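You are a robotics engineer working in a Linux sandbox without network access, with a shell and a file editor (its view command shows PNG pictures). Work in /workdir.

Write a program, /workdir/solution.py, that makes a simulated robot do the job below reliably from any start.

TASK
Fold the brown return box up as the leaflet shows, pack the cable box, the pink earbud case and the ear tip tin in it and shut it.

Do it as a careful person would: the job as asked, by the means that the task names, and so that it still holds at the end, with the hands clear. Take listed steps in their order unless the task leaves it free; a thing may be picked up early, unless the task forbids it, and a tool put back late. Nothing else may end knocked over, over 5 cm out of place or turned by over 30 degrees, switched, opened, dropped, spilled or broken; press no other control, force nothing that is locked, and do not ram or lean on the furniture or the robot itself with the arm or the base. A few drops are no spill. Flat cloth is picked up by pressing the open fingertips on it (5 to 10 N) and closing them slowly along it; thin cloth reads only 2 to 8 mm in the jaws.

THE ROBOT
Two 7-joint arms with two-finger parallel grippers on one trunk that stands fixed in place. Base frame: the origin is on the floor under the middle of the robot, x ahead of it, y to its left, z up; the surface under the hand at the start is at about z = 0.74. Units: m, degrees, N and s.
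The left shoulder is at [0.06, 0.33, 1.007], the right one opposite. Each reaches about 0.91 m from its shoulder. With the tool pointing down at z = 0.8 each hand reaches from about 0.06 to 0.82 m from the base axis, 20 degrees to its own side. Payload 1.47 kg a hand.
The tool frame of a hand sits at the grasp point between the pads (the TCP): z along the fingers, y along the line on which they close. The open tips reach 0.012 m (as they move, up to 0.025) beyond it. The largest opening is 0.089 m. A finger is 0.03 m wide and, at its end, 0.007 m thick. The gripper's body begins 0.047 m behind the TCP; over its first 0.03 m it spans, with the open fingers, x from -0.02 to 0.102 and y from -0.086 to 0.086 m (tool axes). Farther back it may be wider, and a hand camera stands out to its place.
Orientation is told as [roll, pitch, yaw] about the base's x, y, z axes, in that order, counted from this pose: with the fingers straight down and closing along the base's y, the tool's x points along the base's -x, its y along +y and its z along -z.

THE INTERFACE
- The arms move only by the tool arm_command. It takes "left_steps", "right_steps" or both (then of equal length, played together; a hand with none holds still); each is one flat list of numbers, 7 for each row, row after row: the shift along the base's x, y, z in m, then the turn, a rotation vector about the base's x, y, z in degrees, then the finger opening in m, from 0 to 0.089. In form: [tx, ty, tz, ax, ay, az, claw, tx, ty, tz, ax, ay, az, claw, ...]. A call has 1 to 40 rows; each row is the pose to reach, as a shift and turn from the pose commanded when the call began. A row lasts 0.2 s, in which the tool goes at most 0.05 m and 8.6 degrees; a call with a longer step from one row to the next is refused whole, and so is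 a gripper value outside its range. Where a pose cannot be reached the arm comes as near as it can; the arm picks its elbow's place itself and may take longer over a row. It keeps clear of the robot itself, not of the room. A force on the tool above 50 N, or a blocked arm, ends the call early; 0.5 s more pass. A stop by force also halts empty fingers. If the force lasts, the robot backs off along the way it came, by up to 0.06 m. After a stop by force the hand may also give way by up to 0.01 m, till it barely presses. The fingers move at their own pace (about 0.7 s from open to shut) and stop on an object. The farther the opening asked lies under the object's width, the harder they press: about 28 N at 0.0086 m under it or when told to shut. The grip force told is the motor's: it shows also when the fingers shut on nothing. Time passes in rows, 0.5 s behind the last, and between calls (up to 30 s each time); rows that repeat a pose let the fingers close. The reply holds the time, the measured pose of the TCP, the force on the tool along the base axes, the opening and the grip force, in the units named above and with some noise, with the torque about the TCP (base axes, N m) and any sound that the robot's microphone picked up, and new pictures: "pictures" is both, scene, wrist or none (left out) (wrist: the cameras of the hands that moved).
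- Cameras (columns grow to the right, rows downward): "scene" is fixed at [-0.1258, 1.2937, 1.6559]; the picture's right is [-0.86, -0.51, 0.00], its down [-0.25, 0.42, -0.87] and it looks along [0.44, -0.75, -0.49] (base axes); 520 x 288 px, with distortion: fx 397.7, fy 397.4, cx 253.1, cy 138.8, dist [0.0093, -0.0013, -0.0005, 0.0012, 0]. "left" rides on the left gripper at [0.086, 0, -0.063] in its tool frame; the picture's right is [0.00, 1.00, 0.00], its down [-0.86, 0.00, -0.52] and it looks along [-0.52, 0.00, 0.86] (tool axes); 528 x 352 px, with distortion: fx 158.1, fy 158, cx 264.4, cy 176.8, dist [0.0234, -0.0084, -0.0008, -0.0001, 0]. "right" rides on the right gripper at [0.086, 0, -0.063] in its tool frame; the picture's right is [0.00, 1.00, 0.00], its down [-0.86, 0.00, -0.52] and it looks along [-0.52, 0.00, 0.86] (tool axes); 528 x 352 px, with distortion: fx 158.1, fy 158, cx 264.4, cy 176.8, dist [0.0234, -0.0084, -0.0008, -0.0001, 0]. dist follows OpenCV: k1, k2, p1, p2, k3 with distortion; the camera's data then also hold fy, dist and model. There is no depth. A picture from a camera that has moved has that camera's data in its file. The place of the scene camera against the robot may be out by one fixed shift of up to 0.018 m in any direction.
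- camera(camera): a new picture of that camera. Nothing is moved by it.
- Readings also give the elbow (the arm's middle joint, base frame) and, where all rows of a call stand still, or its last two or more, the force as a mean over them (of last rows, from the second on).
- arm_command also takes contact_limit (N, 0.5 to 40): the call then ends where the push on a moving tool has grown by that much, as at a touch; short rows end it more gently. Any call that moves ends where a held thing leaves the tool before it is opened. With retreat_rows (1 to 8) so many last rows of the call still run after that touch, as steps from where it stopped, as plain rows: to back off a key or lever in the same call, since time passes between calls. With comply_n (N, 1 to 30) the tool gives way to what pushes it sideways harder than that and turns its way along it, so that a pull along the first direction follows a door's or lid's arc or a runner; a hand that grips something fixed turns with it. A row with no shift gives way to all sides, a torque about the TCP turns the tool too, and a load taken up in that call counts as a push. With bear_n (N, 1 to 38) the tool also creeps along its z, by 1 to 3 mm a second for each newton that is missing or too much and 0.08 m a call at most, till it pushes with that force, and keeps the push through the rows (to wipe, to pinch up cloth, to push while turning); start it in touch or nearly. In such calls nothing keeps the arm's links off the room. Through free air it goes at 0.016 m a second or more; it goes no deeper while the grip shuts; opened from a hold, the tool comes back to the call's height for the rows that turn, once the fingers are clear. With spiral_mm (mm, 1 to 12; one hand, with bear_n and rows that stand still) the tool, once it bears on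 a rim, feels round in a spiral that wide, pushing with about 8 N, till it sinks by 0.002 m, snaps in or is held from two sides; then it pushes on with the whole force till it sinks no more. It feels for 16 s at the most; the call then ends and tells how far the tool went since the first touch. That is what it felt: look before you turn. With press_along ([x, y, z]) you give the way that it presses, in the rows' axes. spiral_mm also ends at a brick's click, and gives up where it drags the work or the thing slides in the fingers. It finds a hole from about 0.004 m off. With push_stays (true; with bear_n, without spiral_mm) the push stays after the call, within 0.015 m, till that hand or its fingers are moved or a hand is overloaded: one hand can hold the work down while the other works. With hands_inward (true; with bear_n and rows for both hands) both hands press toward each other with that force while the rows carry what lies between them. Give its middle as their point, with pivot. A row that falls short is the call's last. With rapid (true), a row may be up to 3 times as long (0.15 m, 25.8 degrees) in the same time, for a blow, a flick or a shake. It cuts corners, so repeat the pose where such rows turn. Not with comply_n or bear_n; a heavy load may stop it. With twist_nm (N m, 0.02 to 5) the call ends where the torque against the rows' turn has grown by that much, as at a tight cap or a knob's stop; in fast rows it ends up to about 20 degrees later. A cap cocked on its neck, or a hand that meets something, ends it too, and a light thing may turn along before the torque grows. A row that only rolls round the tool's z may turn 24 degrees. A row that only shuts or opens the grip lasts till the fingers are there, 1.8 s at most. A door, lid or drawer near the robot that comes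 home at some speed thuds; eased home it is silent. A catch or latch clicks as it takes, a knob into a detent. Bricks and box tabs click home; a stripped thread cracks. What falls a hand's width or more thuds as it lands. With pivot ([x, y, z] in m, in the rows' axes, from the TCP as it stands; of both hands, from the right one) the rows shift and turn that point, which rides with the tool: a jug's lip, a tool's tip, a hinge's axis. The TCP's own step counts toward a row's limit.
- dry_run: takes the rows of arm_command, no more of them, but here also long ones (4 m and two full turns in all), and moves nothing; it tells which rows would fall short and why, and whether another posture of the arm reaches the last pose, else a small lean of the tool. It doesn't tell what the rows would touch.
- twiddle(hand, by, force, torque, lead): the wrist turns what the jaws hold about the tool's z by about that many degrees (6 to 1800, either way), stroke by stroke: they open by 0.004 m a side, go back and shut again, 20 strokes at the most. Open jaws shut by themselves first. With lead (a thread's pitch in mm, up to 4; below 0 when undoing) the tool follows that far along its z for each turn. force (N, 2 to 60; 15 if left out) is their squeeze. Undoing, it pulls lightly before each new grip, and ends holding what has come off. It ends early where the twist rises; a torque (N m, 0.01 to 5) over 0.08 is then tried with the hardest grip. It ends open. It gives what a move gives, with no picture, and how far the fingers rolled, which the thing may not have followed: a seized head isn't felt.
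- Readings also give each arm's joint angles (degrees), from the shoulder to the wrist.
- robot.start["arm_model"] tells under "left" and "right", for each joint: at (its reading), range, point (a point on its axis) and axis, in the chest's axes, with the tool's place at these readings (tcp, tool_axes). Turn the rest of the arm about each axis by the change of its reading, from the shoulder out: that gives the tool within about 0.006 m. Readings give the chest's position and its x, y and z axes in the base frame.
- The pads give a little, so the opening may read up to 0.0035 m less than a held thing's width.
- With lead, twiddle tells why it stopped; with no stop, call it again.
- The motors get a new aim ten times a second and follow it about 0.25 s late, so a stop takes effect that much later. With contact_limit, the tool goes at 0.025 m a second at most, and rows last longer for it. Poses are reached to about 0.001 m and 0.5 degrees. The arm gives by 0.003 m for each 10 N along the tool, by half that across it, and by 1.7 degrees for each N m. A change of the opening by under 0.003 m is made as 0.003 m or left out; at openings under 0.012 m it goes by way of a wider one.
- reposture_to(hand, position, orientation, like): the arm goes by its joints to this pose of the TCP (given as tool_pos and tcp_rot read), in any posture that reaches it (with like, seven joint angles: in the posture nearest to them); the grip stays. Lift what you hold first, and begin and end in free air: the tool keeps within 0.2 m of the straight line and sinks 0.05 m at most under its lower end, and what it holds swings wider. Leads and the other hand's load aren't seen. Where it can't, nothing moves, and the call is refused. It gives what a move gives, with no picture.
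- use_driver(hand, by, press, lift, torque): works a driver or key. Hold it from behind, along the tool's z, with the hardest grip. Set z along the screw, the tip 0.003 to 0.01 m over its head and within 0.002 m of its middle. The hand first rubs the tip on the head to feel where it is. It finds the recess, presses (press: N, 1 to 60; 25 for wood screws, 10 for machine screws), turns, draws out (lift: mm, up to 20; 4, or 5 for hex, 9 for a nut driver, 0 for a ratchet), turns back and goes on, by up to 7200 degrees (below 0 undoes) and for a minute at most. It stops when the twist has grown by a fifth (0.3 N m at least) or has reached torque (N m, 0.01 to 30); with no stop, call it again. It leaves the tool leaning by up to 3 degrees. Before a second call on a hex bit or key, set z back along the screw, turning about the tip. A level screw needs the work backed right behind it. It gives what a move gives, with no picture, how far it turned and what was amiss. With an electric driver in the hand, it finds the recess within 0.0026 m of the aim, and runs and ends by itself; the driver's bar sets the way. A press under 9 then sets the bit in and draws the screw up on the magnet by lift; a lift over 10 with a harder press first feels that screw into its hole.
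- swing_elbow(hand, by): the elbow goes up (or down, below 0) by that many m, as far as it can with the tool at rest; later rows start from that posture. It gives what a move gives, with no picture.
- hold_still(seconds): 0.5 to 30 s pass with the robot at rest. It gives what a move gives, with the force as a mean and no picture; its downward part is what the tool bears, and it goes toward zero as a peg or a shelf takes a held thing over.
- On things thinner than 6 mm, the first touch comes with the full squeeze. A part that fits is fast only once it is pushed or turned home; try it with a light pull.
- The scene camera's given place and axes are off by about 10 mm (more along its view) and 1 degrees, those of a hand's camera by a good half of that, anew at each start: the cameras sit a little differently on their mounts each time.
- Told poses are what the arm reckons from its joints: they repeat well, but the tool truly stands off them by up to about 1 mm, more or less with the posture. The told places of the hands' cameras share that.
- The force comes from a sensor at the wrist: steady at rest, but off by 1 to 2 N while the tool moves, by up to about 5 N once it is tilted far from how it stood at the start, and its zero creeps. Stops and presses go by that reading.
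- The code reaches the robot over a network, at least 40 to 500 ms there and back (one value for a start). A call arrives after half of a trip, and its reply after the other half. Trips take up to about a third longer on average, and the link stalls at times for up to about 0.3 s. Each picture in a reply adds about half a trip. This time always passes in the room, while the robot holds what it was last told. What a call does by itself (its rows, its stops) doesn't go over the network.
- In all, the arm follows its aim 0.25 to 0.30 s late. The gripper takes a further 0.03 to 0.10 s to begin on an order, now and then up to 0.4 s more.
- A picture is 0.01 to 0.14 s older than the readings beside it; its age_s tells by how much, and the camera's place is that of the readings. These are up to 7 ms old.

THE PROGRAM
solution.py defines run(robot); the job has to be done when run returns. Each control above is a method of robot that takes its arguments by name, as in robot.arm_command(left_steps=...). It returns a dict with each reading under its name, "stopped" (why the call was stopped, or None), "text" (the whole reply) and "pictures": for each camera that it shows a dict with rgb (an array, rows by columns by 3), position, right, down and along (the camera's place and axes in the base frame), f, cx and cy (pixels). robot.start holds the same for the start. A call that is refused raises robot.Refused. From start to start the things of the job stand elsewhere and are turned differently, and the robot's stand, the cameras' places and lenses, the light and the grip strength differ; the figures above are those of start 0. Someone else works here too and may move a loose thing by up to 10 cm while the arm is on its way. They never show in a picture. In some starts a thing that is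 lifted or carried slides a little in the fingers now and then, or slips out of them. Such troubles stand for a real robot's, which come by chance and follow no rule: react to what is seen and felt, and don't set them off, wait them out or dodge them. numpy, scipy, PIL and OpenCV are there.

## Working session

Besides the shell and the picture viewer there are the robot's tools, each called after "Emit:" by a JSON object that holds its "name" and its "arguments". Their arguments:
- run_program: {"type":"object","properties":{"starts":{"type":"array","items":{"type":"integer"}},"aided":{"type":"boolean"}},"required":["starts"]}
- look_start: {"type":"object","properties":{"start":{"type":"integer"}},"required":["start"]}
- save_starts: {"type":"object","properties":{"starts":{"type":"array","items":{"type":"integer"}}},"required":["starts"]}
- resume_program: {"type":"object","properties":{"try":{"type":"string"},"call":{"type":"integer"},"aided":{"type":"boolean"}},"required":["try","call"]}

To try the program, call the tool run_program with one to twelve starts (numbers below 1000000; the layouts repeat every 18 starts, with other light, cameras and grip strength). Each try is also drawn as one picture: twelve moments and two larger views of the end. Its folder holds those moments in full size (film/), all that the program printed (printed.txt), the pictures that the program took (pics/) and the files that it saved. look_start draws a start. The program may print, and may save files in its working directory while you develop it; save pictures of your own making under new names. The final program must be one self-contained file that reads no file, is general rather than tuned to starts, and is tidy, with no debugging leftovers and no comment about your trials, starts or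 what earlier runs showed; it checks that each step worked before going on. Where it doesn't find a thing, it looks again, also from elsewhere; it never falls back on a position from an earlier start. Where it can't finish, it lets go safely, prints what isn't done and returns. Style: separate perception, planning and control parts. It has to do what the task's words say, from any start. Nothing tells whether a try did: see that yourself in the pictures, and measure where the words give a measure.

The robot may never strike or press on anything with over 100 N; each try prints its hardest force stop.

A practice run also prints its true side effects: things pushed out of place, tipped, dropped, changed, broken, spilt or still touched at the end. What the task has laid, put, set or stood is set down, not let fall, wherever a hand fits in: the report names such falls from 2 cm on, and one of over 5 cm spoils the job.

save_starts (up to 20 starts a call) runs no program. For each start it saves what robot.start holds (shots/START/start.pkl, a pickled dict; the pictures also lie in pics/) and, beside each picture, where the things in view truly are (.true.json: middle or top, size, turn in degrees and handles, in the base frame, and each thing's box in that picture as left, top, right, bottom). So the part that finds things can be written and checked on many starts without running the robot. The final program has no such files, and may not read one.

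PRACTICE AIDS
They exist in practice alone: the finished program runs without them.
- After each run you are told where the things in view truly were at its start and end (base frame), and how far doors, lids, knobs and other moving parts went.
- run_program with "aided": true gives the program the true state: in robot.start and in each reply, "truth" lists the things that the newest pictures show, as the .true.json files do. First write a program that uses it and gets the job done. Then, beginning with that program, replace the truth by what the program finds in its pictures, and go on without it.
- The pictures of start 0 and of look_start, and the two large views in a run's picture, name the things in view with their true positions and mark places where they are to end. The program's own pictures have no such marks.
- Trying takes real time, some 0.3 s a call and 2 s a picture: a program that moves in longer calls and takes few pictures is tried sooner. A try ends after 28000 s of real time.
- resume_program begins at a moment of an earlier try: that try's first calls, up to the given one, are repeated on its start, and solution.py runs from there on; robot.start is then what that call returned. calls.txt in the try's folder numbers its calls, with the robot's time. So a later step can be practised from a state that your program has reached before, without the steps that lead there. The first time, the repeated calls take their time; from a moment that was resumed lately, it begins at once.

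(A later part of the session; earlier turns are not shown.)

View /workdir/v/m_scene0.png

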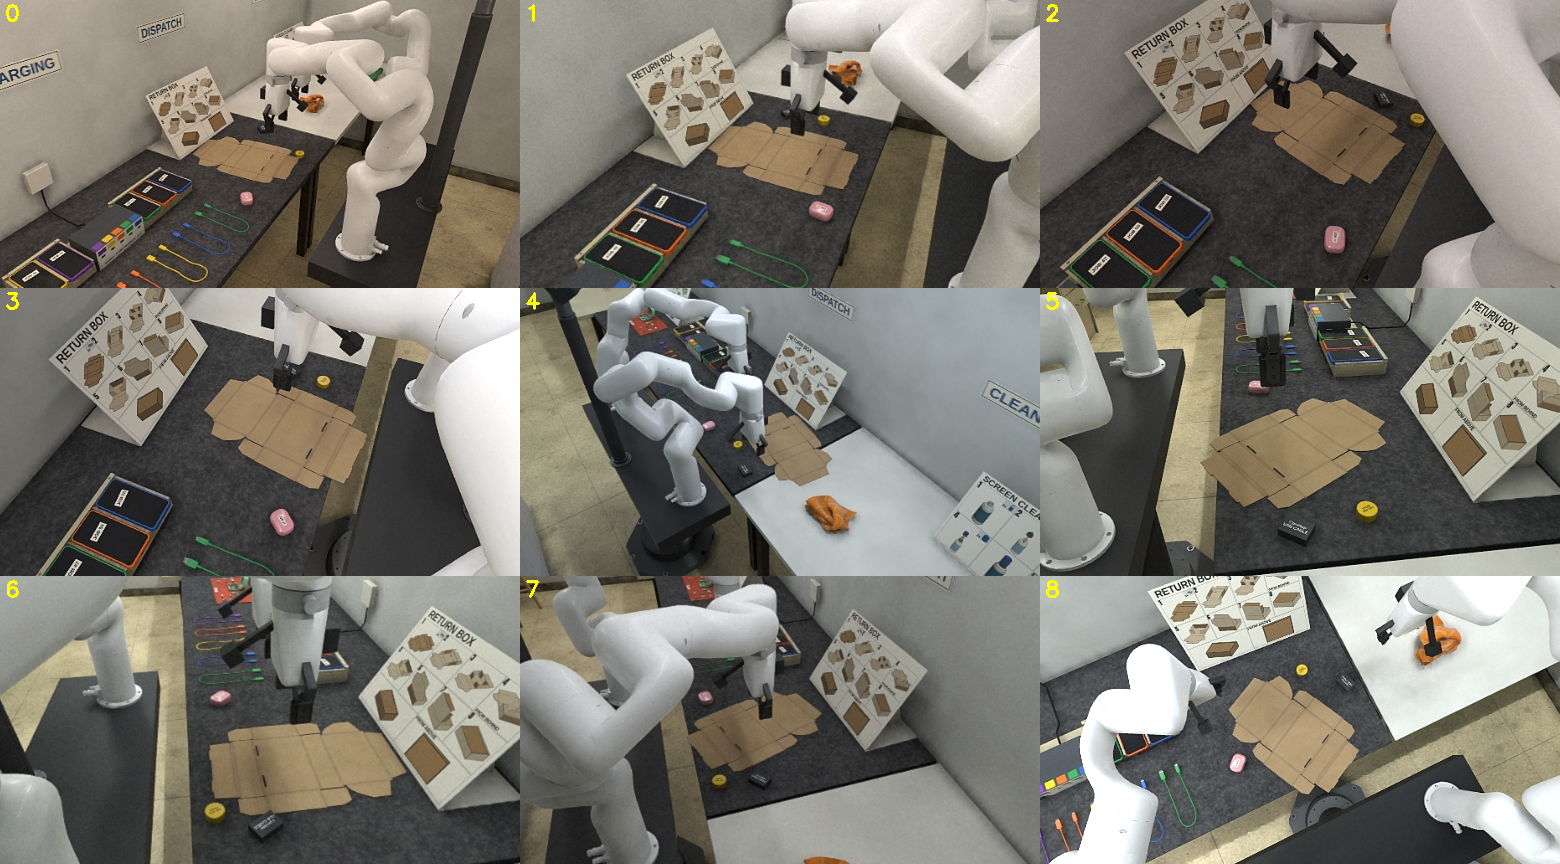

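View /workdir/v/m_scene1.png

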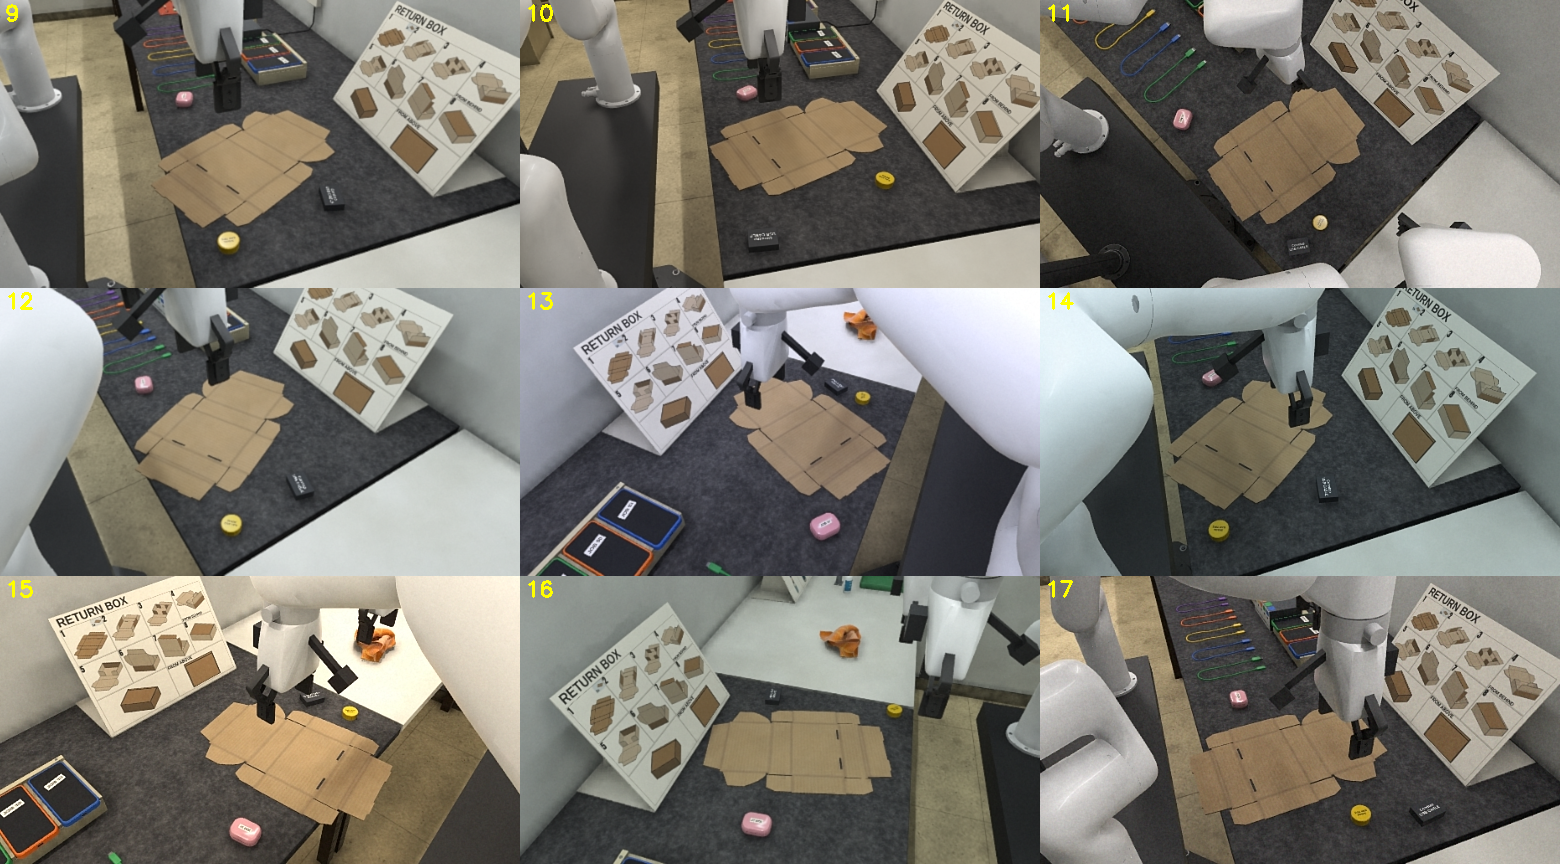

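```bash
mkdir -p /workdir/dev; cd /workdir; cat > solution.py <<'E'
import numpy as np, cv2, os, sys
from scipy.spatial.transform import Rotation as Rot
R0=np.diag([-1.,1,-1])
def rpy2R(r): return Rot.from_euler('xyz',r,degrees=True).as_matrix()@R0
def run(robot):
    print(os.getcwd(), os.path.exists('/workdir/dev'), sys.version)
    s=robot.start
    cur={h:[np.array(s[h+'_tool_pos']),rpy2R(s[h+'_tcp_rot'])] for h in ('left','right')}
    def go(h,p,R,op=0.089,**kw):
        p0,Ra=cur[h]
        d=np.array(p)-p0; rv=Rot.from_matrix(R@Ra.T).as_rotvec(degrees=True)
        n=int(max(np.linalg.norm(d)/0.03,np.linalg.norm(rv)/6,1))+1
        rows=[]
        for i in range(1,n+1): rows+=list(d*i/n)+list(rv*i/n)+[op]
        r=robot.arm_command(**{h+'_steps':[float(x) for x in rows]},**kw)
        cur[h]=[np.array(p),R]
        print(r['text'])
        return r
    go('left',[0.4,0.35,1.05],rpy2R([0,0,0]))
    # leaflet centre (0.886,0.003,0.873), facing -x, leaning
    n=np.array([-0.81,0,0.59]); up=np.array([0.59,0,0.81]); c=np.array([0.886,0.003,0.873])
    R=rpy2R([0,-38,0])
    for dist,pts in ((0.25,[(0,0)]),(0.125,[(y,u) for u in (0.11,0.02,-0.06) for y in (0.14,0.05,-0.05,-0.14)])):
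        for y,u in pts:
            cam=c+n*dist+up*(u-0.0)+np.array([0,y,0])
            p=cam-R@np.array([0.086,0,-0.063])
            go('right',p,R,pictures='wrist')
E
```

```text
(no output)
```

Emit:
{"name": "run_program", "arguments": {"starts": [8]}}

```text
start 8: the program ran to its end; ended at 28 s after 14 calls; force stops 0; side effects: none; picture: runs/002_start8/film.png
truly, at the start (base frame, m): brown return box middle [0.431, -0.007, 0.741], turned -63.0 degrees; cable box middle [0.549, -0.223, 0.749], turned 19.0 degrees; brown return box inside top [0.433, -0.006, 0.743], turned -63.0 degrees; pink earbud case middle [0.457, 0.219, 0.751], turned -46.0 degrees; ear tip tin middle [0.652, -0.107, 0.748], turned -77.0 degrees; brown return box lid flap middle [0.649, 0.105, 0.741], turned to 0.0 degrees (shut 90.0, open 0.0); brown return box left lid wing middle [0.535, 0.165, 0.741], turned to 0.0 degrees (shut 90.0, open 0.0); brown return box lid middle [0.581, 0.07, 0.741], turned to -0.0 degrees (shut 90.0, open 0.0); repaired phone middle [0.701, 0.402, 0.783], turned -90.0 degrees; brown return box left back ear middle [0.455, 0.136, 0.741], turned to 0.0 degrees (shut 90.0, open 0.0); brown return box back wall middle [0.508, 0.033, 0.741], turned to -0.0 degrees (shut 90.0, open 0.0); brown return box right lid wing middle [0.632, -0.023, 0.741], turned to 0.0 degrees (shut 90.0, open 0.0); green narrow plug middle [0.529, 0.408, 0.744], turned -90.0 degrees; leaflet middle [0.886, 0.003, 0.873], turned -93.0 degrees; repaired phone middle [0.701, 0.486, 0.783], turned -90.0 degrees; duster middle [0.532, -0.566, 0.761], its own corners [[0.491, -0.484, 0.751], [0.53, -0.536, 0.741], [0.633, -0.623, 0.754], [0.497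, -0.492, 0.762]], 21% lying open
truly, at the end (base frame, m): brown return box middle [0.431, -0.007, 0.741], turned -63.0 degrees; cable box middle [0.549, -0.223, 0.749], turned 19.0 degrees; brown return box inside top [0.433, -0.006, 0.743], turned -63.0 degrees; pink earbud case middle [0.457, 0.219, 0.751], turned -46.0 degrees; ear tip tin middle [0.652, -0.107, 0.748], turned -77.0 degrees; brown return box right back ear middle [0.561, -0.071, 0.741], turned to 0.0 degrees (shut 90.0, open 0.0); brown return box right side middle [0.485, -0.111, 0.741], turned to -0.0 degrees (shut 90.0, open 0.0); brown return box right lid wing middle [0.632, -0.023, 0.741], turned to 0.0 degrees (shut 90.0, open 0.0); green lead middle [0.42, 0.434, 0.742]; duster middle [0.532, -0.566, 0.761], its own corners [[0.491, -0.484, 0.751], [0.53, -0.536, 0.741], [0.633, -0.623, 0.754], [0.497, -0.492, 0.762]], 21% lying open; green narrow plug middle [0.529, 0.408, 0.744], turned -90.0 degrees; brown return box right front ear middle [0.407, -0.151, 0.741], turned to -0.0 degrees (shut 90.0, open 0.0); green wide plug middle [0.53, 0.46, 0.744], turned -90.0 degrees; blue lead middle [0.42, 0.552, 0.742]; leaflet middle [0.886, 0.003, 0.873], turned -93.0 degrees; blue narrow plug middle [0.529, 0.526, 0.744], turned -90.0 degrees
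truly, parts that move: brown return box lid flap turns from 90 (shut) to 0 (open) degrees: 0 at the start, 0 to 0 on the way, 0 at the end; brown return box left lid wing turns from 90 (shut) to 0 (open) degrees: 0 at the start, 0 to 0 on the way, 0 at the end; brown return box lid turns from 90 (shut) to 0 (open) degrees: -0 at the start, -0 to -0 on the way, -0 at the end; brown return box left back ear turns from 90 (shut) to 0 (open) degrees: 0 at the start, 0 to 0 on the way, 0 at the end; brown return box back wall turns from 90 (shut) to 0 (open) degrees: -0 at the start, -0 to -0 on the way, -0 at the end; brown return box right lid wing turns from 90 (shut) to 0 (open) degrees: 0 at the start, 0 to 0 on the way, 0 at the end; brown return box right side turns from 90 (shut) to 0 (open) degrees: -0 at the start, -0 to -0 on the way, -0 at the end; brown return box right front ear turns from 90 (shut) to 0 (open) degrees: -0 at the start, -0 to -0 on the way, -0 at the end
6, 76.0, -102.4]
right_elbow: [0.3409, -0.3931, 1.083]
right joints allow a turn about the tool's z of: [290.0, -70.0]
chest position: [0.0001, -0.0001, 1.007]
chest axes: [[1.0, 0.0001, 0.0], [-0.0001, 1.0, 0.0], [0.0, 0.0, 1.0]]
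time_s: 24.6
left_tool_pos: [0.4, 0.3499, 1.0502]
left_tcp_rot: [0.0, -0.2, 0.0]
left_force: [0.0, -0.3, 0.1]
left_torque: [0.04, 0.0, 0.0]
left_opening: 0.0887
left_grasp_force: 0.2
left_joint angles: [17.8, -28.7, -16.7, 129.0, -8.1, 78.6, -175.4]
left_elbow: [-0.027, 0.374, 1.2879]
right_tool_pos: [0.6762, -0.1074, 0.8866]
right_tcp_rot: [0.0, -35.7, 0.0]
right_force: [0.7, -0.3, -1.4]
right_torque: [0.04, -0.04, 0.02]
right_opening: 0.0887
right_grasp_force: 0.0
right_joint angles: [141.0, -73.6, -91.2, 106.8, -108.9, 71.9, -105.8]
right_elbow: [0.3119, -0.4658, 1.0891]
right joints allow a turn about the tool's z of: [300.0, -70.0]
chest position: [0.0001, -0.0001, 1.007]
chest axes: [[1.0, -0.0001, 0.0], [0.0001, 1.0, 0.0], [0.0, 0.0, 1.0]]
time_s: 26.2
left_tool_pos: [0.4, 0.3499, 1.0502]
left_tcp_rot: [0.0, -0.2, 0.0]
left_force: [-0.1, -0.2, 0.2]
left_torque: [0.02, -0.01, 0.0]
left_opening: 0.0887
left_grasp_force: 0.1
left_joint angles: [17.8, -28.7, -16.7, 129.0, -8.1, 78.6, -175.4]
left_elbow: [-0.027, 0.374, 1.2879]
right_tool_pos: [0.6759, -0.2067, 0.8861]
right_tcp_rot: [0.1, -35.7, 0.1]
right_force: [0.5, 0.1, -0.6]
right_torque: [-0.02, 0.01, -0.02]
right_opening: 0.0887
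right_grasp_force: 0.1
right_joint angles: [125.2, -75.1, -89.3, 114.2, -108.7, 67.6, -113.2]
right_elbow: [0.266, -0.5311, 1.083]
right joints allow a turn about the tool's z of: [300.0, -60.0]
chest position: [0.0001, -0.0001, 1.007]
chest axes: [[1.0, -0.0001, 0.0], [0.0001, 1.0, 0.0], [0.0, 0.0, 1.0]]
time_s: 27.7
left_tool_pos: [0.4, 0.3499, 1.0502]
left_tcp_rot: [0.0, -0.2, 0.0]
left_force: [0.0, 0.0, 0.1]
left_torque: [-0.01, 0.0, 0.0]
left_opening: 0.0887
left_grasp_force: 0.1
left_joint angles: [17.8, -28.7, -16.7, 129.0, -8.1, 78.6, -175.4]
left_elbow: [-0.027, 0.374, 1.2879]
right_tool_pos: [0.6755, -0.2968, 0.8855]
right_tcp_rot: [0.2, -35.7, 0.0]
right_force: [0.7, -0.2, -0.9]
right_torque: [0.03, 0.02, 0.02]
right_opening: 0.0887
right_grasp_force: 0.0
right_joint angles: [112.7, -76.8, -88.8, 117.1, -107.3, 63.3, -122.2]
right_elbow: [0.218, -0.573, 1.0751]
right joints allow a turn about the tool's z of: [310.0, -50.0]
chest position: [0.0001, -0.0001, 1.007]
chest axes: [[1.0, -0.0001, 0.0], [0.0001, 1.0, 0.0], [0.0, 0.0, 1.0]]
```

```bash
cd /workdir; ls runs/002_start8 runs/002_start8/*/; head -40 runs/002_start8/printed.txt; cat runs/002_start8/calls.txt | cut -c1-200; python3 - <<'E'
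import cv2,numpy as np,glob
fs=sorted(glob.glob('/workdir/runs/002_start8/pics/*right.png'))
ims=[cv2.imread(f)[::-1,::-1] for f in fs]
print(fs)
ims=ims[-12:]
cv2.imwrite('/workdir/v/leaf.png',np.vstack([np.hstack([i[100:,70:460] for i in ims[4*r:4*r+4]]) for r in range(3)]))
E
```

```text
runs/002_start8:
calls.txt
film
film.png
pics
printed.txt
solution.py

runs/002_start8/film/:
00_0s.png
01_0s.png
02_7s.png
03_7s.png
04_13s.png
05_13s.png
06_19s.png
07_19s.png
08_25s.png
09_25s.png
10_28s.png
11_28s.png

runs/002_start8/pics/:
000_left.json
000_left.png
000_right.json
000_right.png
000_scene.json
000_scene.png
002_right.json
002_right.png
004_right.json
004_right.png
005_right.json
005_right.png
006_right.json
006_right.png
007_right.json
007_right.png
009_right.json
009_right.png
010_right.json
010_right.png
011_right.json
011_right.png
013_right.json
013_right.png
014_right.json
014_right.png
015_right.json
015_right.png
017_right.json
017_right.png
018_right.json
018_right.png
/workdir/runs/002_start8 True 3.13.15 (main, Aug  5 2026, 12:25:43) [GCC 15.3.0]
time_s: 3.1
left_tool_pos: [0.3995, 0.3501, 1.0491]
left_tcp_rot: [-0.1, -0.2, -0.1]
left_force: [0.1, 0.1, -0.1]
left_torque: [-0.03, 0.02, -0.01]
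left_opening: 0.0887
left_grasp_force: 0.1
left_joint angles: [17.9, -28.8, -16.8, 129.2, -8.1, 78.4, -175.4]
left_elbow: [-0.028, 0.3739, 1.288]
right_tool_pos: [0.5652, -0.328, 1.0241]
right_tcp_rot: [0.2, 0.1, -0.2]
right_force: [0.0, 0.2, -0.1]
right_torque: [-0.03, 0.0, 0.0]
right_opening: 0.0887
right_grasp_force: 0.0
right_joint angles: [109.3, -38.3, -86.6, 98.9, -38.1, 85.1, -152.3]
right_elbow: [0.1691, -0.481, 1.239]
left joints allow a turn about the tool's z of: [0.0, -360.0]
chest position: [0.0001, -0.0001, 1.007]
chest axes: [[1.0, 0.0001, 0.0], [-0.0001, 1.0, 0.0], [0.0, 0.0, 1.0]]
time_s: 6.7
left_tool_pos: [0.4001, 0.3497, 1.0502]
left_tcp_rot: [0.0, -0.2, 0.0]
left_force: [0.1, 0.0, 0.0]
left_torque: [0.0, 0.02, 0.0]
left_opening: 0.0887
left_grasp_force: 0.1
left_joint angles: [17.8, -28.7, -16.7, 129.0, -8.1, 78.6, -175.3]
left_elbow: [-0.027, 0.374, 1.2879]
right_tool_pos: [0.7764, -0.0169, 1.0237]
right_tcp_rot: [0.0, -35.6, 0.1]
right_force: [0.9, -0.7, -1.1]
right_torque: [0.07, 0.02, 0.05]
right_opening: 0.0887
right_grasp_force: 0.1
right_joint angles: [175.5, -70.0, -89.4, 56.1, -101.7, 79.7, -127.1]
right_elbow: [0.3379, -0.2991, 1.108]
right hand out of reach, approached as far as the arm can: row 14 (row 14: joint 1 at its end (1 is at the shoulder); short by 0.024 m and 2.0 degrees)
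right joints allow a turn about the tool's z of: [300.0, -50.0]
1 3.1 s arm_command
2 6.7 s arm_command
3 7.7 s arm_command
4 9.3 s arm_command
5 10.9 s arm_command
6 12.6 s arm_command
7 15.5 s arm_command
8 17.0 s arm_command
9 18.5 s arm_command
10 20.1 s arm_command
11 22.9 s arm_command
12 24.6 s arm_command
13 26.2 s arm_command
14 27.7 s arm_command
['/workdir/runs/002_start8/pics/000_right.png', '/workdir/runs/002_start8/pics/002_right.png', '/workdir/runs/002_start8/pics/004_right.png', '/workdir/runs/002_start8/pics/005_right.png', '/workdir/runs/002_start8/pics/006_right.png', '/workdir/runs/002_start8/pics/007_right.png', '/workdir/runs/002_start8/pics/009_right.png', '/workdir/runs/002_start8/pics/010_right.png', '/workdir/runs/002_start8/pics/011_right.png', '/workdir/runs/002_start8/pics/013_right.png', '/workdir/runs/002_start8/pics/014_right.png', '/workdir/runs/002_start8/pics/015_right.png', '/workdir/runs/002_start8/pics/017_right.png', '/workdir/runs/002_start8/pics/018_right.png']
```

View /workdir/v/leaf.png

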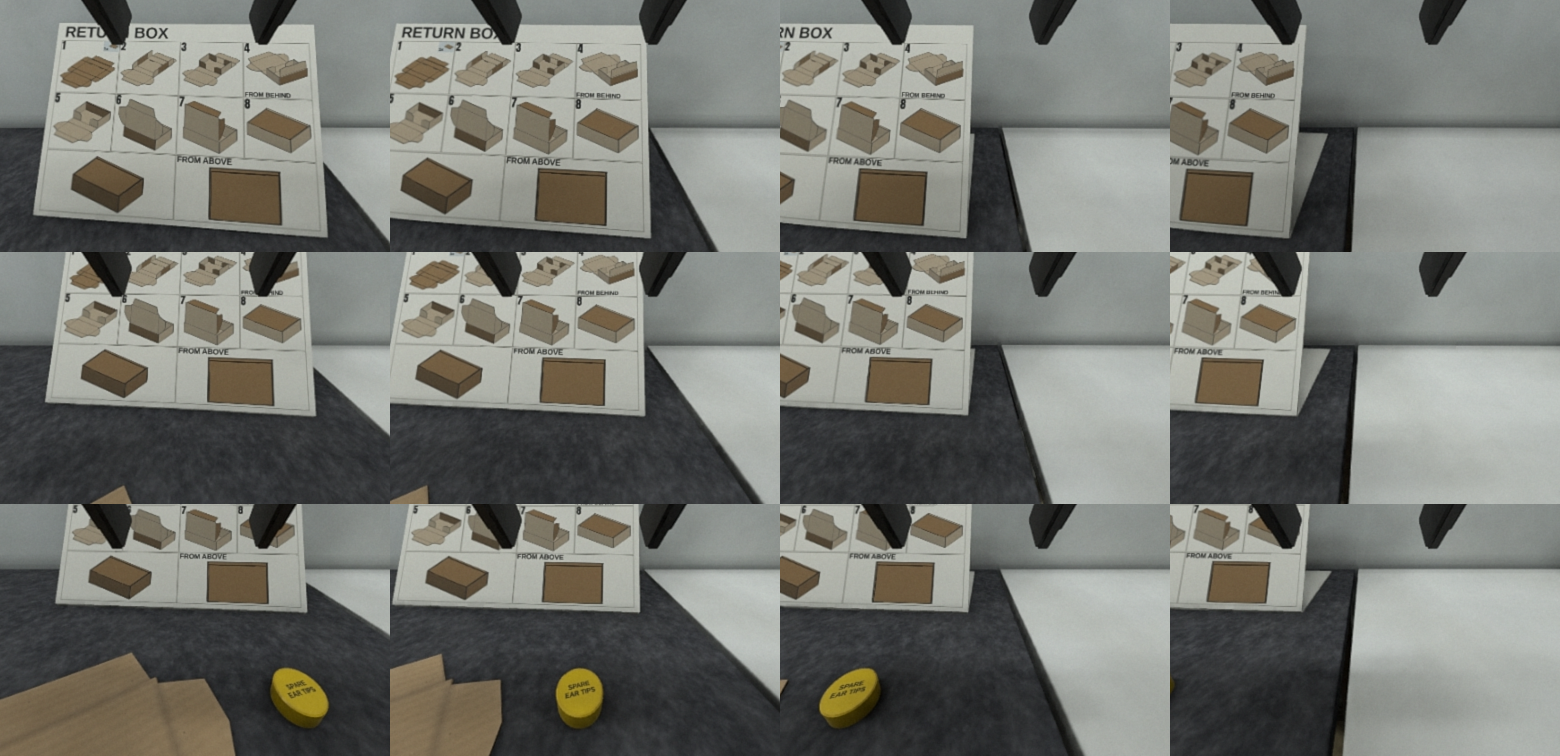

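```bash
cd /workdir; cat > solution.py <<'E'
import numpy as np, cv2, os, sys
from scipy.spatial.transform import Rotation as Rot
R0=np.diag([-1.,1,-1])
def rpy2R(r): return Rot.from_euler('xyz',r,degrees=True).as_matrix()@R0
def run(robot):
    s=robot.start
    cur={h:[np.array(s[h+'_tool_pos']),rpy2R(s[h+'_tcp_rot'])] for h in ('left','right')}
    def go(h,p,R,op=0.089,**kw):
        p0,Ra=cur[h]
        d=np.array(p)-p0; rv=Rot.from_matrix(R@Ra.T).as_rotvec(degrees=True)
        n=int(max(np.linalg.norm(d)/0.03,np.linalg.norm(rv)/6,1))+1
        rows=[]
        for i in list(range(1,n+1))+[n,n]: rows+=list(d*i/n)+list(rv*i/n)+[op]
        r=robot.arm_command(**{h+'_steps':[float(x) for x in rows]},**kw)
        cur[h]=[np.array(r[h+'_tool_pos']),rpy2R(r[h+'_tcp_rot'])]
        print(p,r[h+'_tool_pos'],r['stopped'],[l for l in r['text'].split('\n') if 'reach' in l])
        return r
    go('right',[0.5,-0.4,1.05],rpy2R([0,0,0]))
    n=np.array([-0.81,0,0.59]); up=np.array([0.59,0,0.81]); c=np.array([0.886,0.003,0.873])
    R=rpy2R([0,-45,0])
    for dist,pts in ((0.15,[(0.14,0.1)]),(0.11,[(y,u) for u in (0.13,0.04) for y in (0.15,0.05,-0.05,-0.15)])):
        for y,u in pts:
            cam=c+n*dist+up*(u-0.0)+np.array([0,y,0])
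            p=cam-R@np.array([0.086,0,-0.063])
            go('left',p,R,pictures='wrist',contact_limit=5)
E
```

```text
(no output)
```

Emit:
{"name": "run_program", "arguments": {"starts": [8]}}

```text
start 8: the program ran to its end; ended at 22 s after 10 calls; force stops 0; side effects: none; picture: runs/003_start8/film.png
truly, at the start (base frame, m): brown return box middle [0.431, -0.007, 0.741], turned -63.0 degrees; cable box middle [0.549, -0.223, 0.749], turned 19.0 degrees; brown return box inside top [0.433, -0.006, 0.743], turned -63.0 degrees; pink earbud case middle [0.457, 0.219, 0.751], turned -46.0 degrees; ear tip tin middle [0.652, -0.107, 0.748], turned -77.0 degrees; brown return box lid flap middle [0.649, 0.105, 0.741], turned to 0.0 degrees (shut 90.0, open 0.0); brown return box left lid wing middle [0.535, 0.165, 0.741], turned to 0.0 degrees (shut 90.0, open 0.0); brown return box lid middle [0.581, 0.07, 0.741], turned to -0.0 degrees (shut 90.0, open 0.0); repaired phone middle [0.701, 0.402, 0.783], turned -90.0 degrees; brown return box left back ear middle [0.455, 0.136, 0.741], turned to 0.0 degrees (shut 90.0, open 0.0); brown return box back wall middle [0.508, 0.033, 0.741], turned to -0.0 degrees (shut 90.0, open 0.0); brown return box right lid wing middle [0.632, -0.023, 0.741], turned to 0.0 degrees (shut 90.0, open 0.0); green narrow plug middle [0.529, 0.408, 0.744], turned -90.0 degrees; leaflet middle [0.886, 0.003, 0.873], turned -93.0 degrees; repaired phone middle [0.701, 0.486, 0.783], turned -90.0 degrees; duster middle [0.532, -0.566, 0.761], its own corners [[0.491, -0.484, 0.751], [0.53, -0.536, 0.741], [0.633, -0.623, 0.754], [0.497, -0.492, 0.762]], 21% lying open
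truly, at the end (base frame, m): brown return box middle [0.431, -0.007, 0.741], turned -63.0 degrees; cable box middle [0.549, -0.223, 0.749], turned 19.0 degrees; brown return box inside top [0.433, -0.006, 0.743], turned -63.0 degrees; pink earbud case middle [0.457, 0.219, 0.751], turned -46.0 degrees; ear tip tin middle [0.652, -0.107, 0.748], turned -77.0 degrees; leaflet middle [0.886, 0.003, 0.873], turned -93.0 degrees; duster middle [0.532, -0.566, 0.761], its own corners [[0.491, -0.484, 0.751], [0.53, -0.536, 0.741], [0.633, -0.623, 0.754], [0.497, -0.492, 0.762]], 21% lying open; brown return box lid flap middle [0.649, 0.105, 0.741], turned to 0.0 degrees (shut 90.0, open 0.0); brown return box right lid wing middle [0.632, -0.023, 0.741], turned to 0.0 degrees (shut 90.0, open 0.0); repaired phone middle [0.701, 0.402, 0.783], turned -90.0 degrees; brown return box lid middle [0.581, 0.07, 0.741], turned to -0.0 degrees (shut 90.0, open 0.0); brown return box right front ear middle [0.407, -0.151, 0.741], turned to -0.0 degrees (shut 90.0, open 0.0); brown return box right side middle [0.485, -0.111, 0.741], turned to -0.0 degrees (shut 90.0, open 0.0); brown return box left lid wing middle [0.535, 0.165, 0.741], turned to 0.0 degrees (shut 90.0, open 0.0)
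truly, parts that move: brown return box lid flap turns from 90 (shut) to 0 (open) degrees: 0 at the start, 0 to 0 on the way, 0 at the end; brown return box left lid wing turns from 90 (shut) to 0 (open) degrees: 0 at the start, 0 to 0 on the way, 0 at the end; brown return box lid turns from 90 (shut) to 0 (open) degrees: -0 at the start, -0 to -0 on the way, -0 at the end; brown return box left back ear turns from 90 (shut) to 0 (open) degrees: 0 at the start, 0 to 0 on the way, 0 at the end; brown return box back wall turns from 90 (shut) to 0 (open) degrees: -0 at the start, -0 to -0 on the way, -0 at the end; brown return box right lid wing turns from 90 (shut) to 0 (open) degrees: 0 at the start, 0 to 0 on the way, 0 at the end; brown return box right front ear turns from 90 (shut) to 0 (open) degrees: -0 at the start, -0 to -0 on the way, -0 at the end; brown return box right side turns from 90 (shut) to 0 (open) degrees: -0 at the start, -0 to -0 on the way, -0 at the end
[0.5, -0.4, 1.05] [0.4997, -0.3996, 1.0502] None []
[0.92885891 0.143      1.05876346] [0.8593, 0.1569, 1.0404] None ['left hand out of reach, approached as far as the arm can: row 9 (row 9: the arm is stretched; short by 0.016 m and 2.0 degrees)']
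[0.97895891 0.153      1.05946346] [0.8607, 0.1573, 1.0404] None ['left hand out of reach, approached as far as the arm can: row 1 (row 1: the arm is stretched; short by 0.023 m and 2.0 degrees)']
[0.97895891 0.053      1.05946346] [0.8602, 0.156, 1.0402] None ['left hand out of reach, approached as far as the arm can: row 1 (row 1: the arm is stretched; short by 0.026 m and 2.0 degrees)']
[ 0.97895891 -0.047       1.05946346] [0.8608, 0.1537, 1.0405] None ['left hand out of reach, approached as far as the arm can: row 1 (row 1: the arm is stretched; short by 0.027 m and 1.0 degrees)']
[ 0.97895891 -0.147       1.05946346] [0.8606, 0.1515, 1.0404] None ['left hand out of reach, approached as far as the arm can: row 1 (row 1: the arm is stretched; short by 0.027 m and 1.0 degrees)']
[0.92585891 0.153      0.98656346] [0.8739, 0.1519, 1.0275] None ['left hand out of reach, approached as far as the arm can: row 1 (row 1: the arm is stretched; short by 0.011 m and 1.0 degrees)']
[0.92585891 0.053      0.98656346] [0.8754, 0.144, 1.0226] None ['left hand out of reach, approached as far as the arm can: row 1 (row 1: the arm is stretched; short by 0.021 m and 1.0 degrees)']
[ 0.92585891 -0.047       0.98656346] [0.8755, 0.1358, 1.0195] None ['left hand out of reach, approached as far as the arm can: row 1 (row 1: the arm is stretched; short by 0.021 m and 1.0 degrees)']
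[ 0.92585891 -0.147       0.98656346] [0.875, 0.1272, 1.018] None ['left hand out of reach, approached as far as the arm can: row 1 (row 1: the arm is stretched; short by 0.021 m and 0.0 degrees)']
```

```bash
cd /workdir; python3 - <<'E'
import cv2,numpy as np,glob
fs=sorted(glob.glob('/workdir/runs/003_start8/pics/*left.png'))
a=cv2.imread(fs[-1])[::-1,::-1][130:,100:528]
b=cv2.imread('/workdir/runs/002_start8/pics/004_right.png')[::-1,::-1][115:260,110:400]
a=cv2.resize(a,None,fx=3.5,fy=3.5,interpolation=cv2.INTER_CUBIC)
b=cv2.resize(b,(a.shape[1],int(b.shape[0]*a.shape[1]/b.shape[1])),interpolation=cv2.INTER_CUBIC)
cv2.imwrite('/workdir/v/leaf.png',np.vstack([a,b]))
E
```

```text
(no output)
```

View /workdir/v/leaf.png

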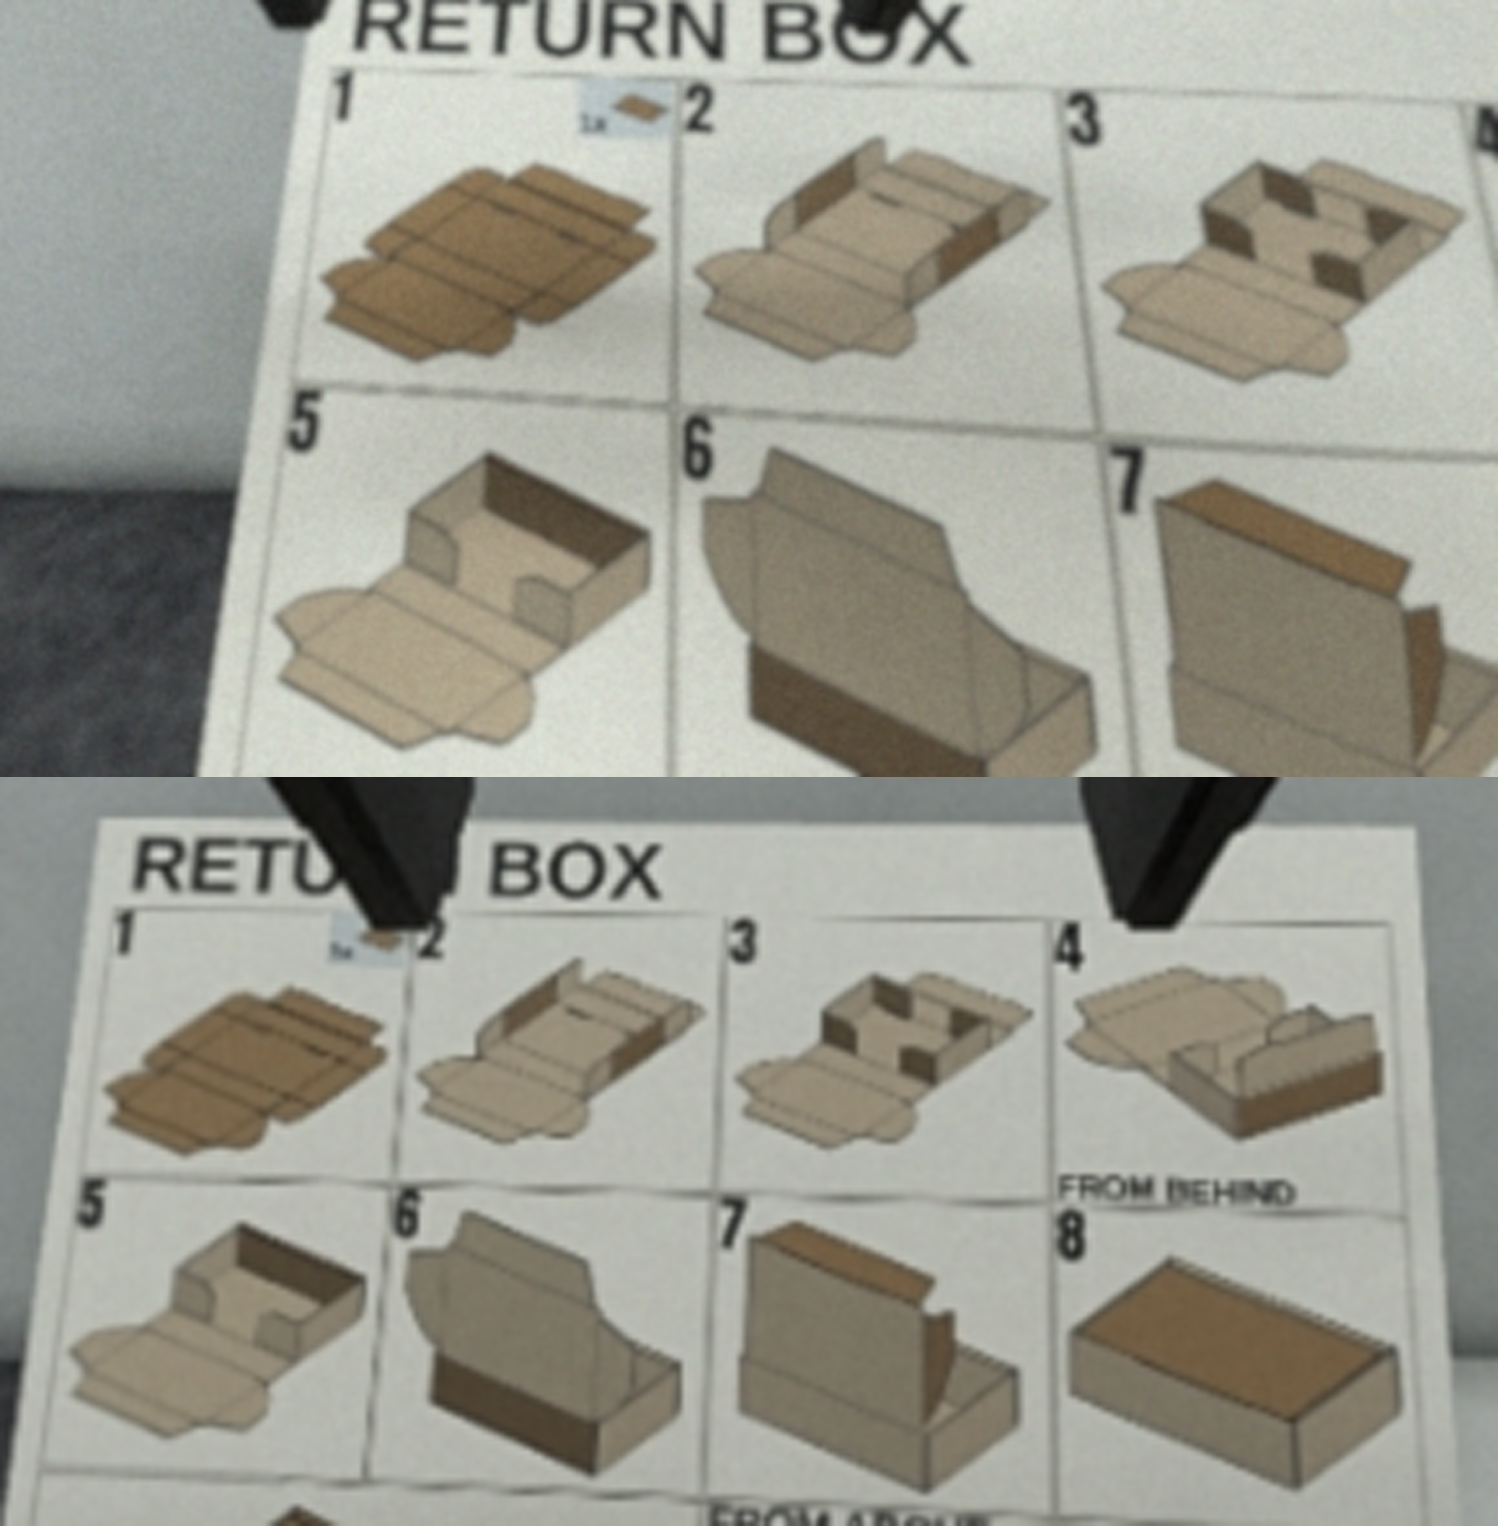

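```bash
cd /workdir; cat > dev/geo0.py <<'E'
import json,numpy as np,pickle,cv2,collections
acc=collections.defaultdict(list)
poses={}
def things(s):
    T={}
    for c in ['scene','left','right']:
        for t in json.load(open(f'/workdir/shots/{s}/pics/000_{c}.true.json'))['things']: T[t['name']]=t
    return T
if __name__=='__main__':
  ref={}
  for it in range(4):
    acc=collections.defaultdict(list)
    for s in range(18):
        T=things(s); b=T['brown return box']
        c=np.array(b['centre'][:2]); a=np.radians(b['yaw']+90)
        P=[(n+':'+k,np.array(t[k] if k!='handles' else t[k][0])[:2]) for n,t in T.items() if n.startswith('brown') for k in ('centre','pivot','handles','top') if k in t]
        if ref:
            A=np.array([ref[n] for n,p in P]); B=np.array([p for n,p in P])
            H=(A-A.mean(0)).T@(B-B.mean(0)); a=np.arctan2(H[0,1]-H[1,0],H[0,0]+H[1,1])
            R=np.array([[np.cos(a),-np.sin(a)],[np.sin(a),np.cos(a)]]); c=B.mean(0)-R@A.mean(0)
        R=np.array([[np.cos(a),-np.sin(a)],[np.sin(a),np.cos(a)]])
        poses[s]=(c[0],c[1],a)
        for n,p in P: acc[n].append(R.T@(p-c))
    ref={n:np.mean(v,0) for n,v in acc.items()}
  for n in sorted(ref): print(n[17:],np.round(ref[n]*1000,1),len(acc[n]),np.round(np.std(acc[n],0)*1000,1))
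  json.dump(poses,open('/workdir/dev/poses.json','w'))
  print({k:np.round([v[0],v[1],np.degrees(v[2])],3).tolist() for k,v in poses.items()})
E
python3 dev/geo0.py
python3 - <<'E'
import pickle,cv2,numpy as np,json
poses=json.load(open('/workdir/dev/poses.json'))
def proj(pic,P):
    Rm=np.array([pic['right'],pic['down'],pic['along']]); q=(P-np.array(pic['position']))@Rm.T
    x=q[...,0]/q[...,2]; y=q[...,1]/q[...,2]; k1,k2,p1,p2,k3=pic['dist']; r2=x*x+y*y
    f=1+k1*r2+k2*r2*r2+k3*r2**3
    xd=x*f+2*p1*x*y+p2*(r2+2*x*x); yd=y*f+p1*(r2+2*y*y)+2*p2*x*y
    return np.stack([pic['f']*xd+pic['cx'],pic['fy']*yd+pic['cy']],-1)
out=[]
for s,cam in ((15,'right'),(13,'left'),(17,'left')):
    d=pickle.load(open(f'/workdir/shots/{s}/start.pkl','rb')); pic=d['pictures'][cam]
    x,y,a=poses[str(s)]
    U,V=np.meshgrid(np.arange(-200,300,1/3)/1000,np.arange(160,-160,-1/3)/1000)
    P=np.stack([x+U*np.cos(a)-V*np.sin(a),y+U*np.sin(a)+V*np.cos(a),0*U+0.743],-1)
    m=proj(pic,P).astype(np.float32)
    im=cv2.remap(pic['rgb'],m[...,0],m[...,1],cv2.INTER_CUBIC)[...,::-1].copy()
    cv2.imwrite(f'/workdir/v/ortho{s}.png',im)
E
```

```text
back wall:centre [86.9 -0. ] 18 [0.3 0.3]
back wall:pivot [61.7  0.1] 18 [0.3 0.2]
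front wall:centre [-86.9   0.1] 16 [0.2 0.3]
front wall:pivot [-61.5  -0. ] 16 [0.3 0.3]
inner wall:centre [-142.9    0.2] 9 [0.3 0.3]
inner wall:handles [-159.8    0.2] 9 [0.3 0.3]
inner wall:pivot [-118.4    0.4] 9 [0.3 0.3]
inside:top [1.7 0.1] 18 [0.3 0.2]
left back ear:centre [ 86.4 116.5] 16 [0.3 0.3]
left back ear:handles [107.7 106.5] 16 [0.2 0.3]
left back ear:pivot [ 58.4 117.2] 16 [0.3 0.3]
left front ear:centre [-87.4 116.6] 15 [0.3 0.2]
left front ear:handles [-110.   106.7] 15 [0.3 0.3]
left front ear:pivot [-58.  117.5] 15 [0.2 0.3]
left lid wing:centre [171.1 105.3] 14 [0.3 0.2]
left lid wing:handles [183.2 120.9] 14 [0.2 0.3]
left lid wing:pivot [168.4  86.7] 14 [0.2 0.3]
left side:centre [1.000e-01 1.167e+02] 16 [0.3 0.4]
left side:pivot [ 0.  91.5] 16 [0.2 0.3]
lid flap:centre [ 2.452e+02 -2.000e-01] 5 [0.4 0.2]
lid flap:handles [258.5  -0.3] 5 [0.2 0.4]
lid flap:pivot [2.246e+02 1.000e-01] 5 [0.3 0.2]
lid:centre [168.4  -0.2] 11 [0.2 0.2]
lid:pivot [ 1.116e+02 -1.000e-01] 11 [0.3 0.2]
right back ear:centre [  86.  -116.6] 14 [0.3 0.2]
right back ear:handles [ 107.5 -112.2] 14 [0.2 0.2]
right back ear:pivot [  58.2 -117.3] 14 [0.3 0.3]
right front ear:centre [ -87.6 -116.4] 13 [0.2 0.3]
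right front ear:handles [-110.3 -112.1] 13 [0.3 0.2]
right front ear:pivot [ -58.4 -117.2] 13 [0.3 0.2]
right lid wing:centre [ 171.3 -105.4] 7 [0.3 0.4]
right lid wing:handles [ 182.9 -121. ] 7 [0.2 0.3]
right lid wing:pivot [168.6 -87.1] 7 [0.2 0.3]
right side:centre [   0.  -116.7] 13 [0.2 0.3]
right side:pivot [ -0.1 -91.6] 13 [0.3 0.3]
wall top:centre [-115.     0.2] 13 [0.3 0.3]
wall top:pivot [-111.5    0.2] 13 [0.3 0.3]
centre [-0.  0.] 18 [0.2 0.2]
{0: [0.583, 0.054, 6.587], 1: [0.571, 0.039, 0.711], 2: [0.428, -0.032, -7.73], 3: [0.371, -0.061, -8.098], 4: [0.539, -0.29, -96.725], 5: [0.447, -0.126, 32.638], 6: [0.467, -0.02, -0.715], 7: [0.424, 0.017, 17.851], 8: [0.431, -0.007, 27.208], 9: [0.499, -0.136, 26.18], 10: [0.487, 0.007, 17.982], 11: [0.384, -0.099, -8.193], 12: [0.469, -0.068, 27.929], 13: [0.435, -0.039, -24.573], 14: [0.361, -0.012, 37.731], 15: [0.457, 0.022, 7.649], 16: [0.573, -0.145, 14.162], 17: [0.382, -0.115, 1.492]}
```

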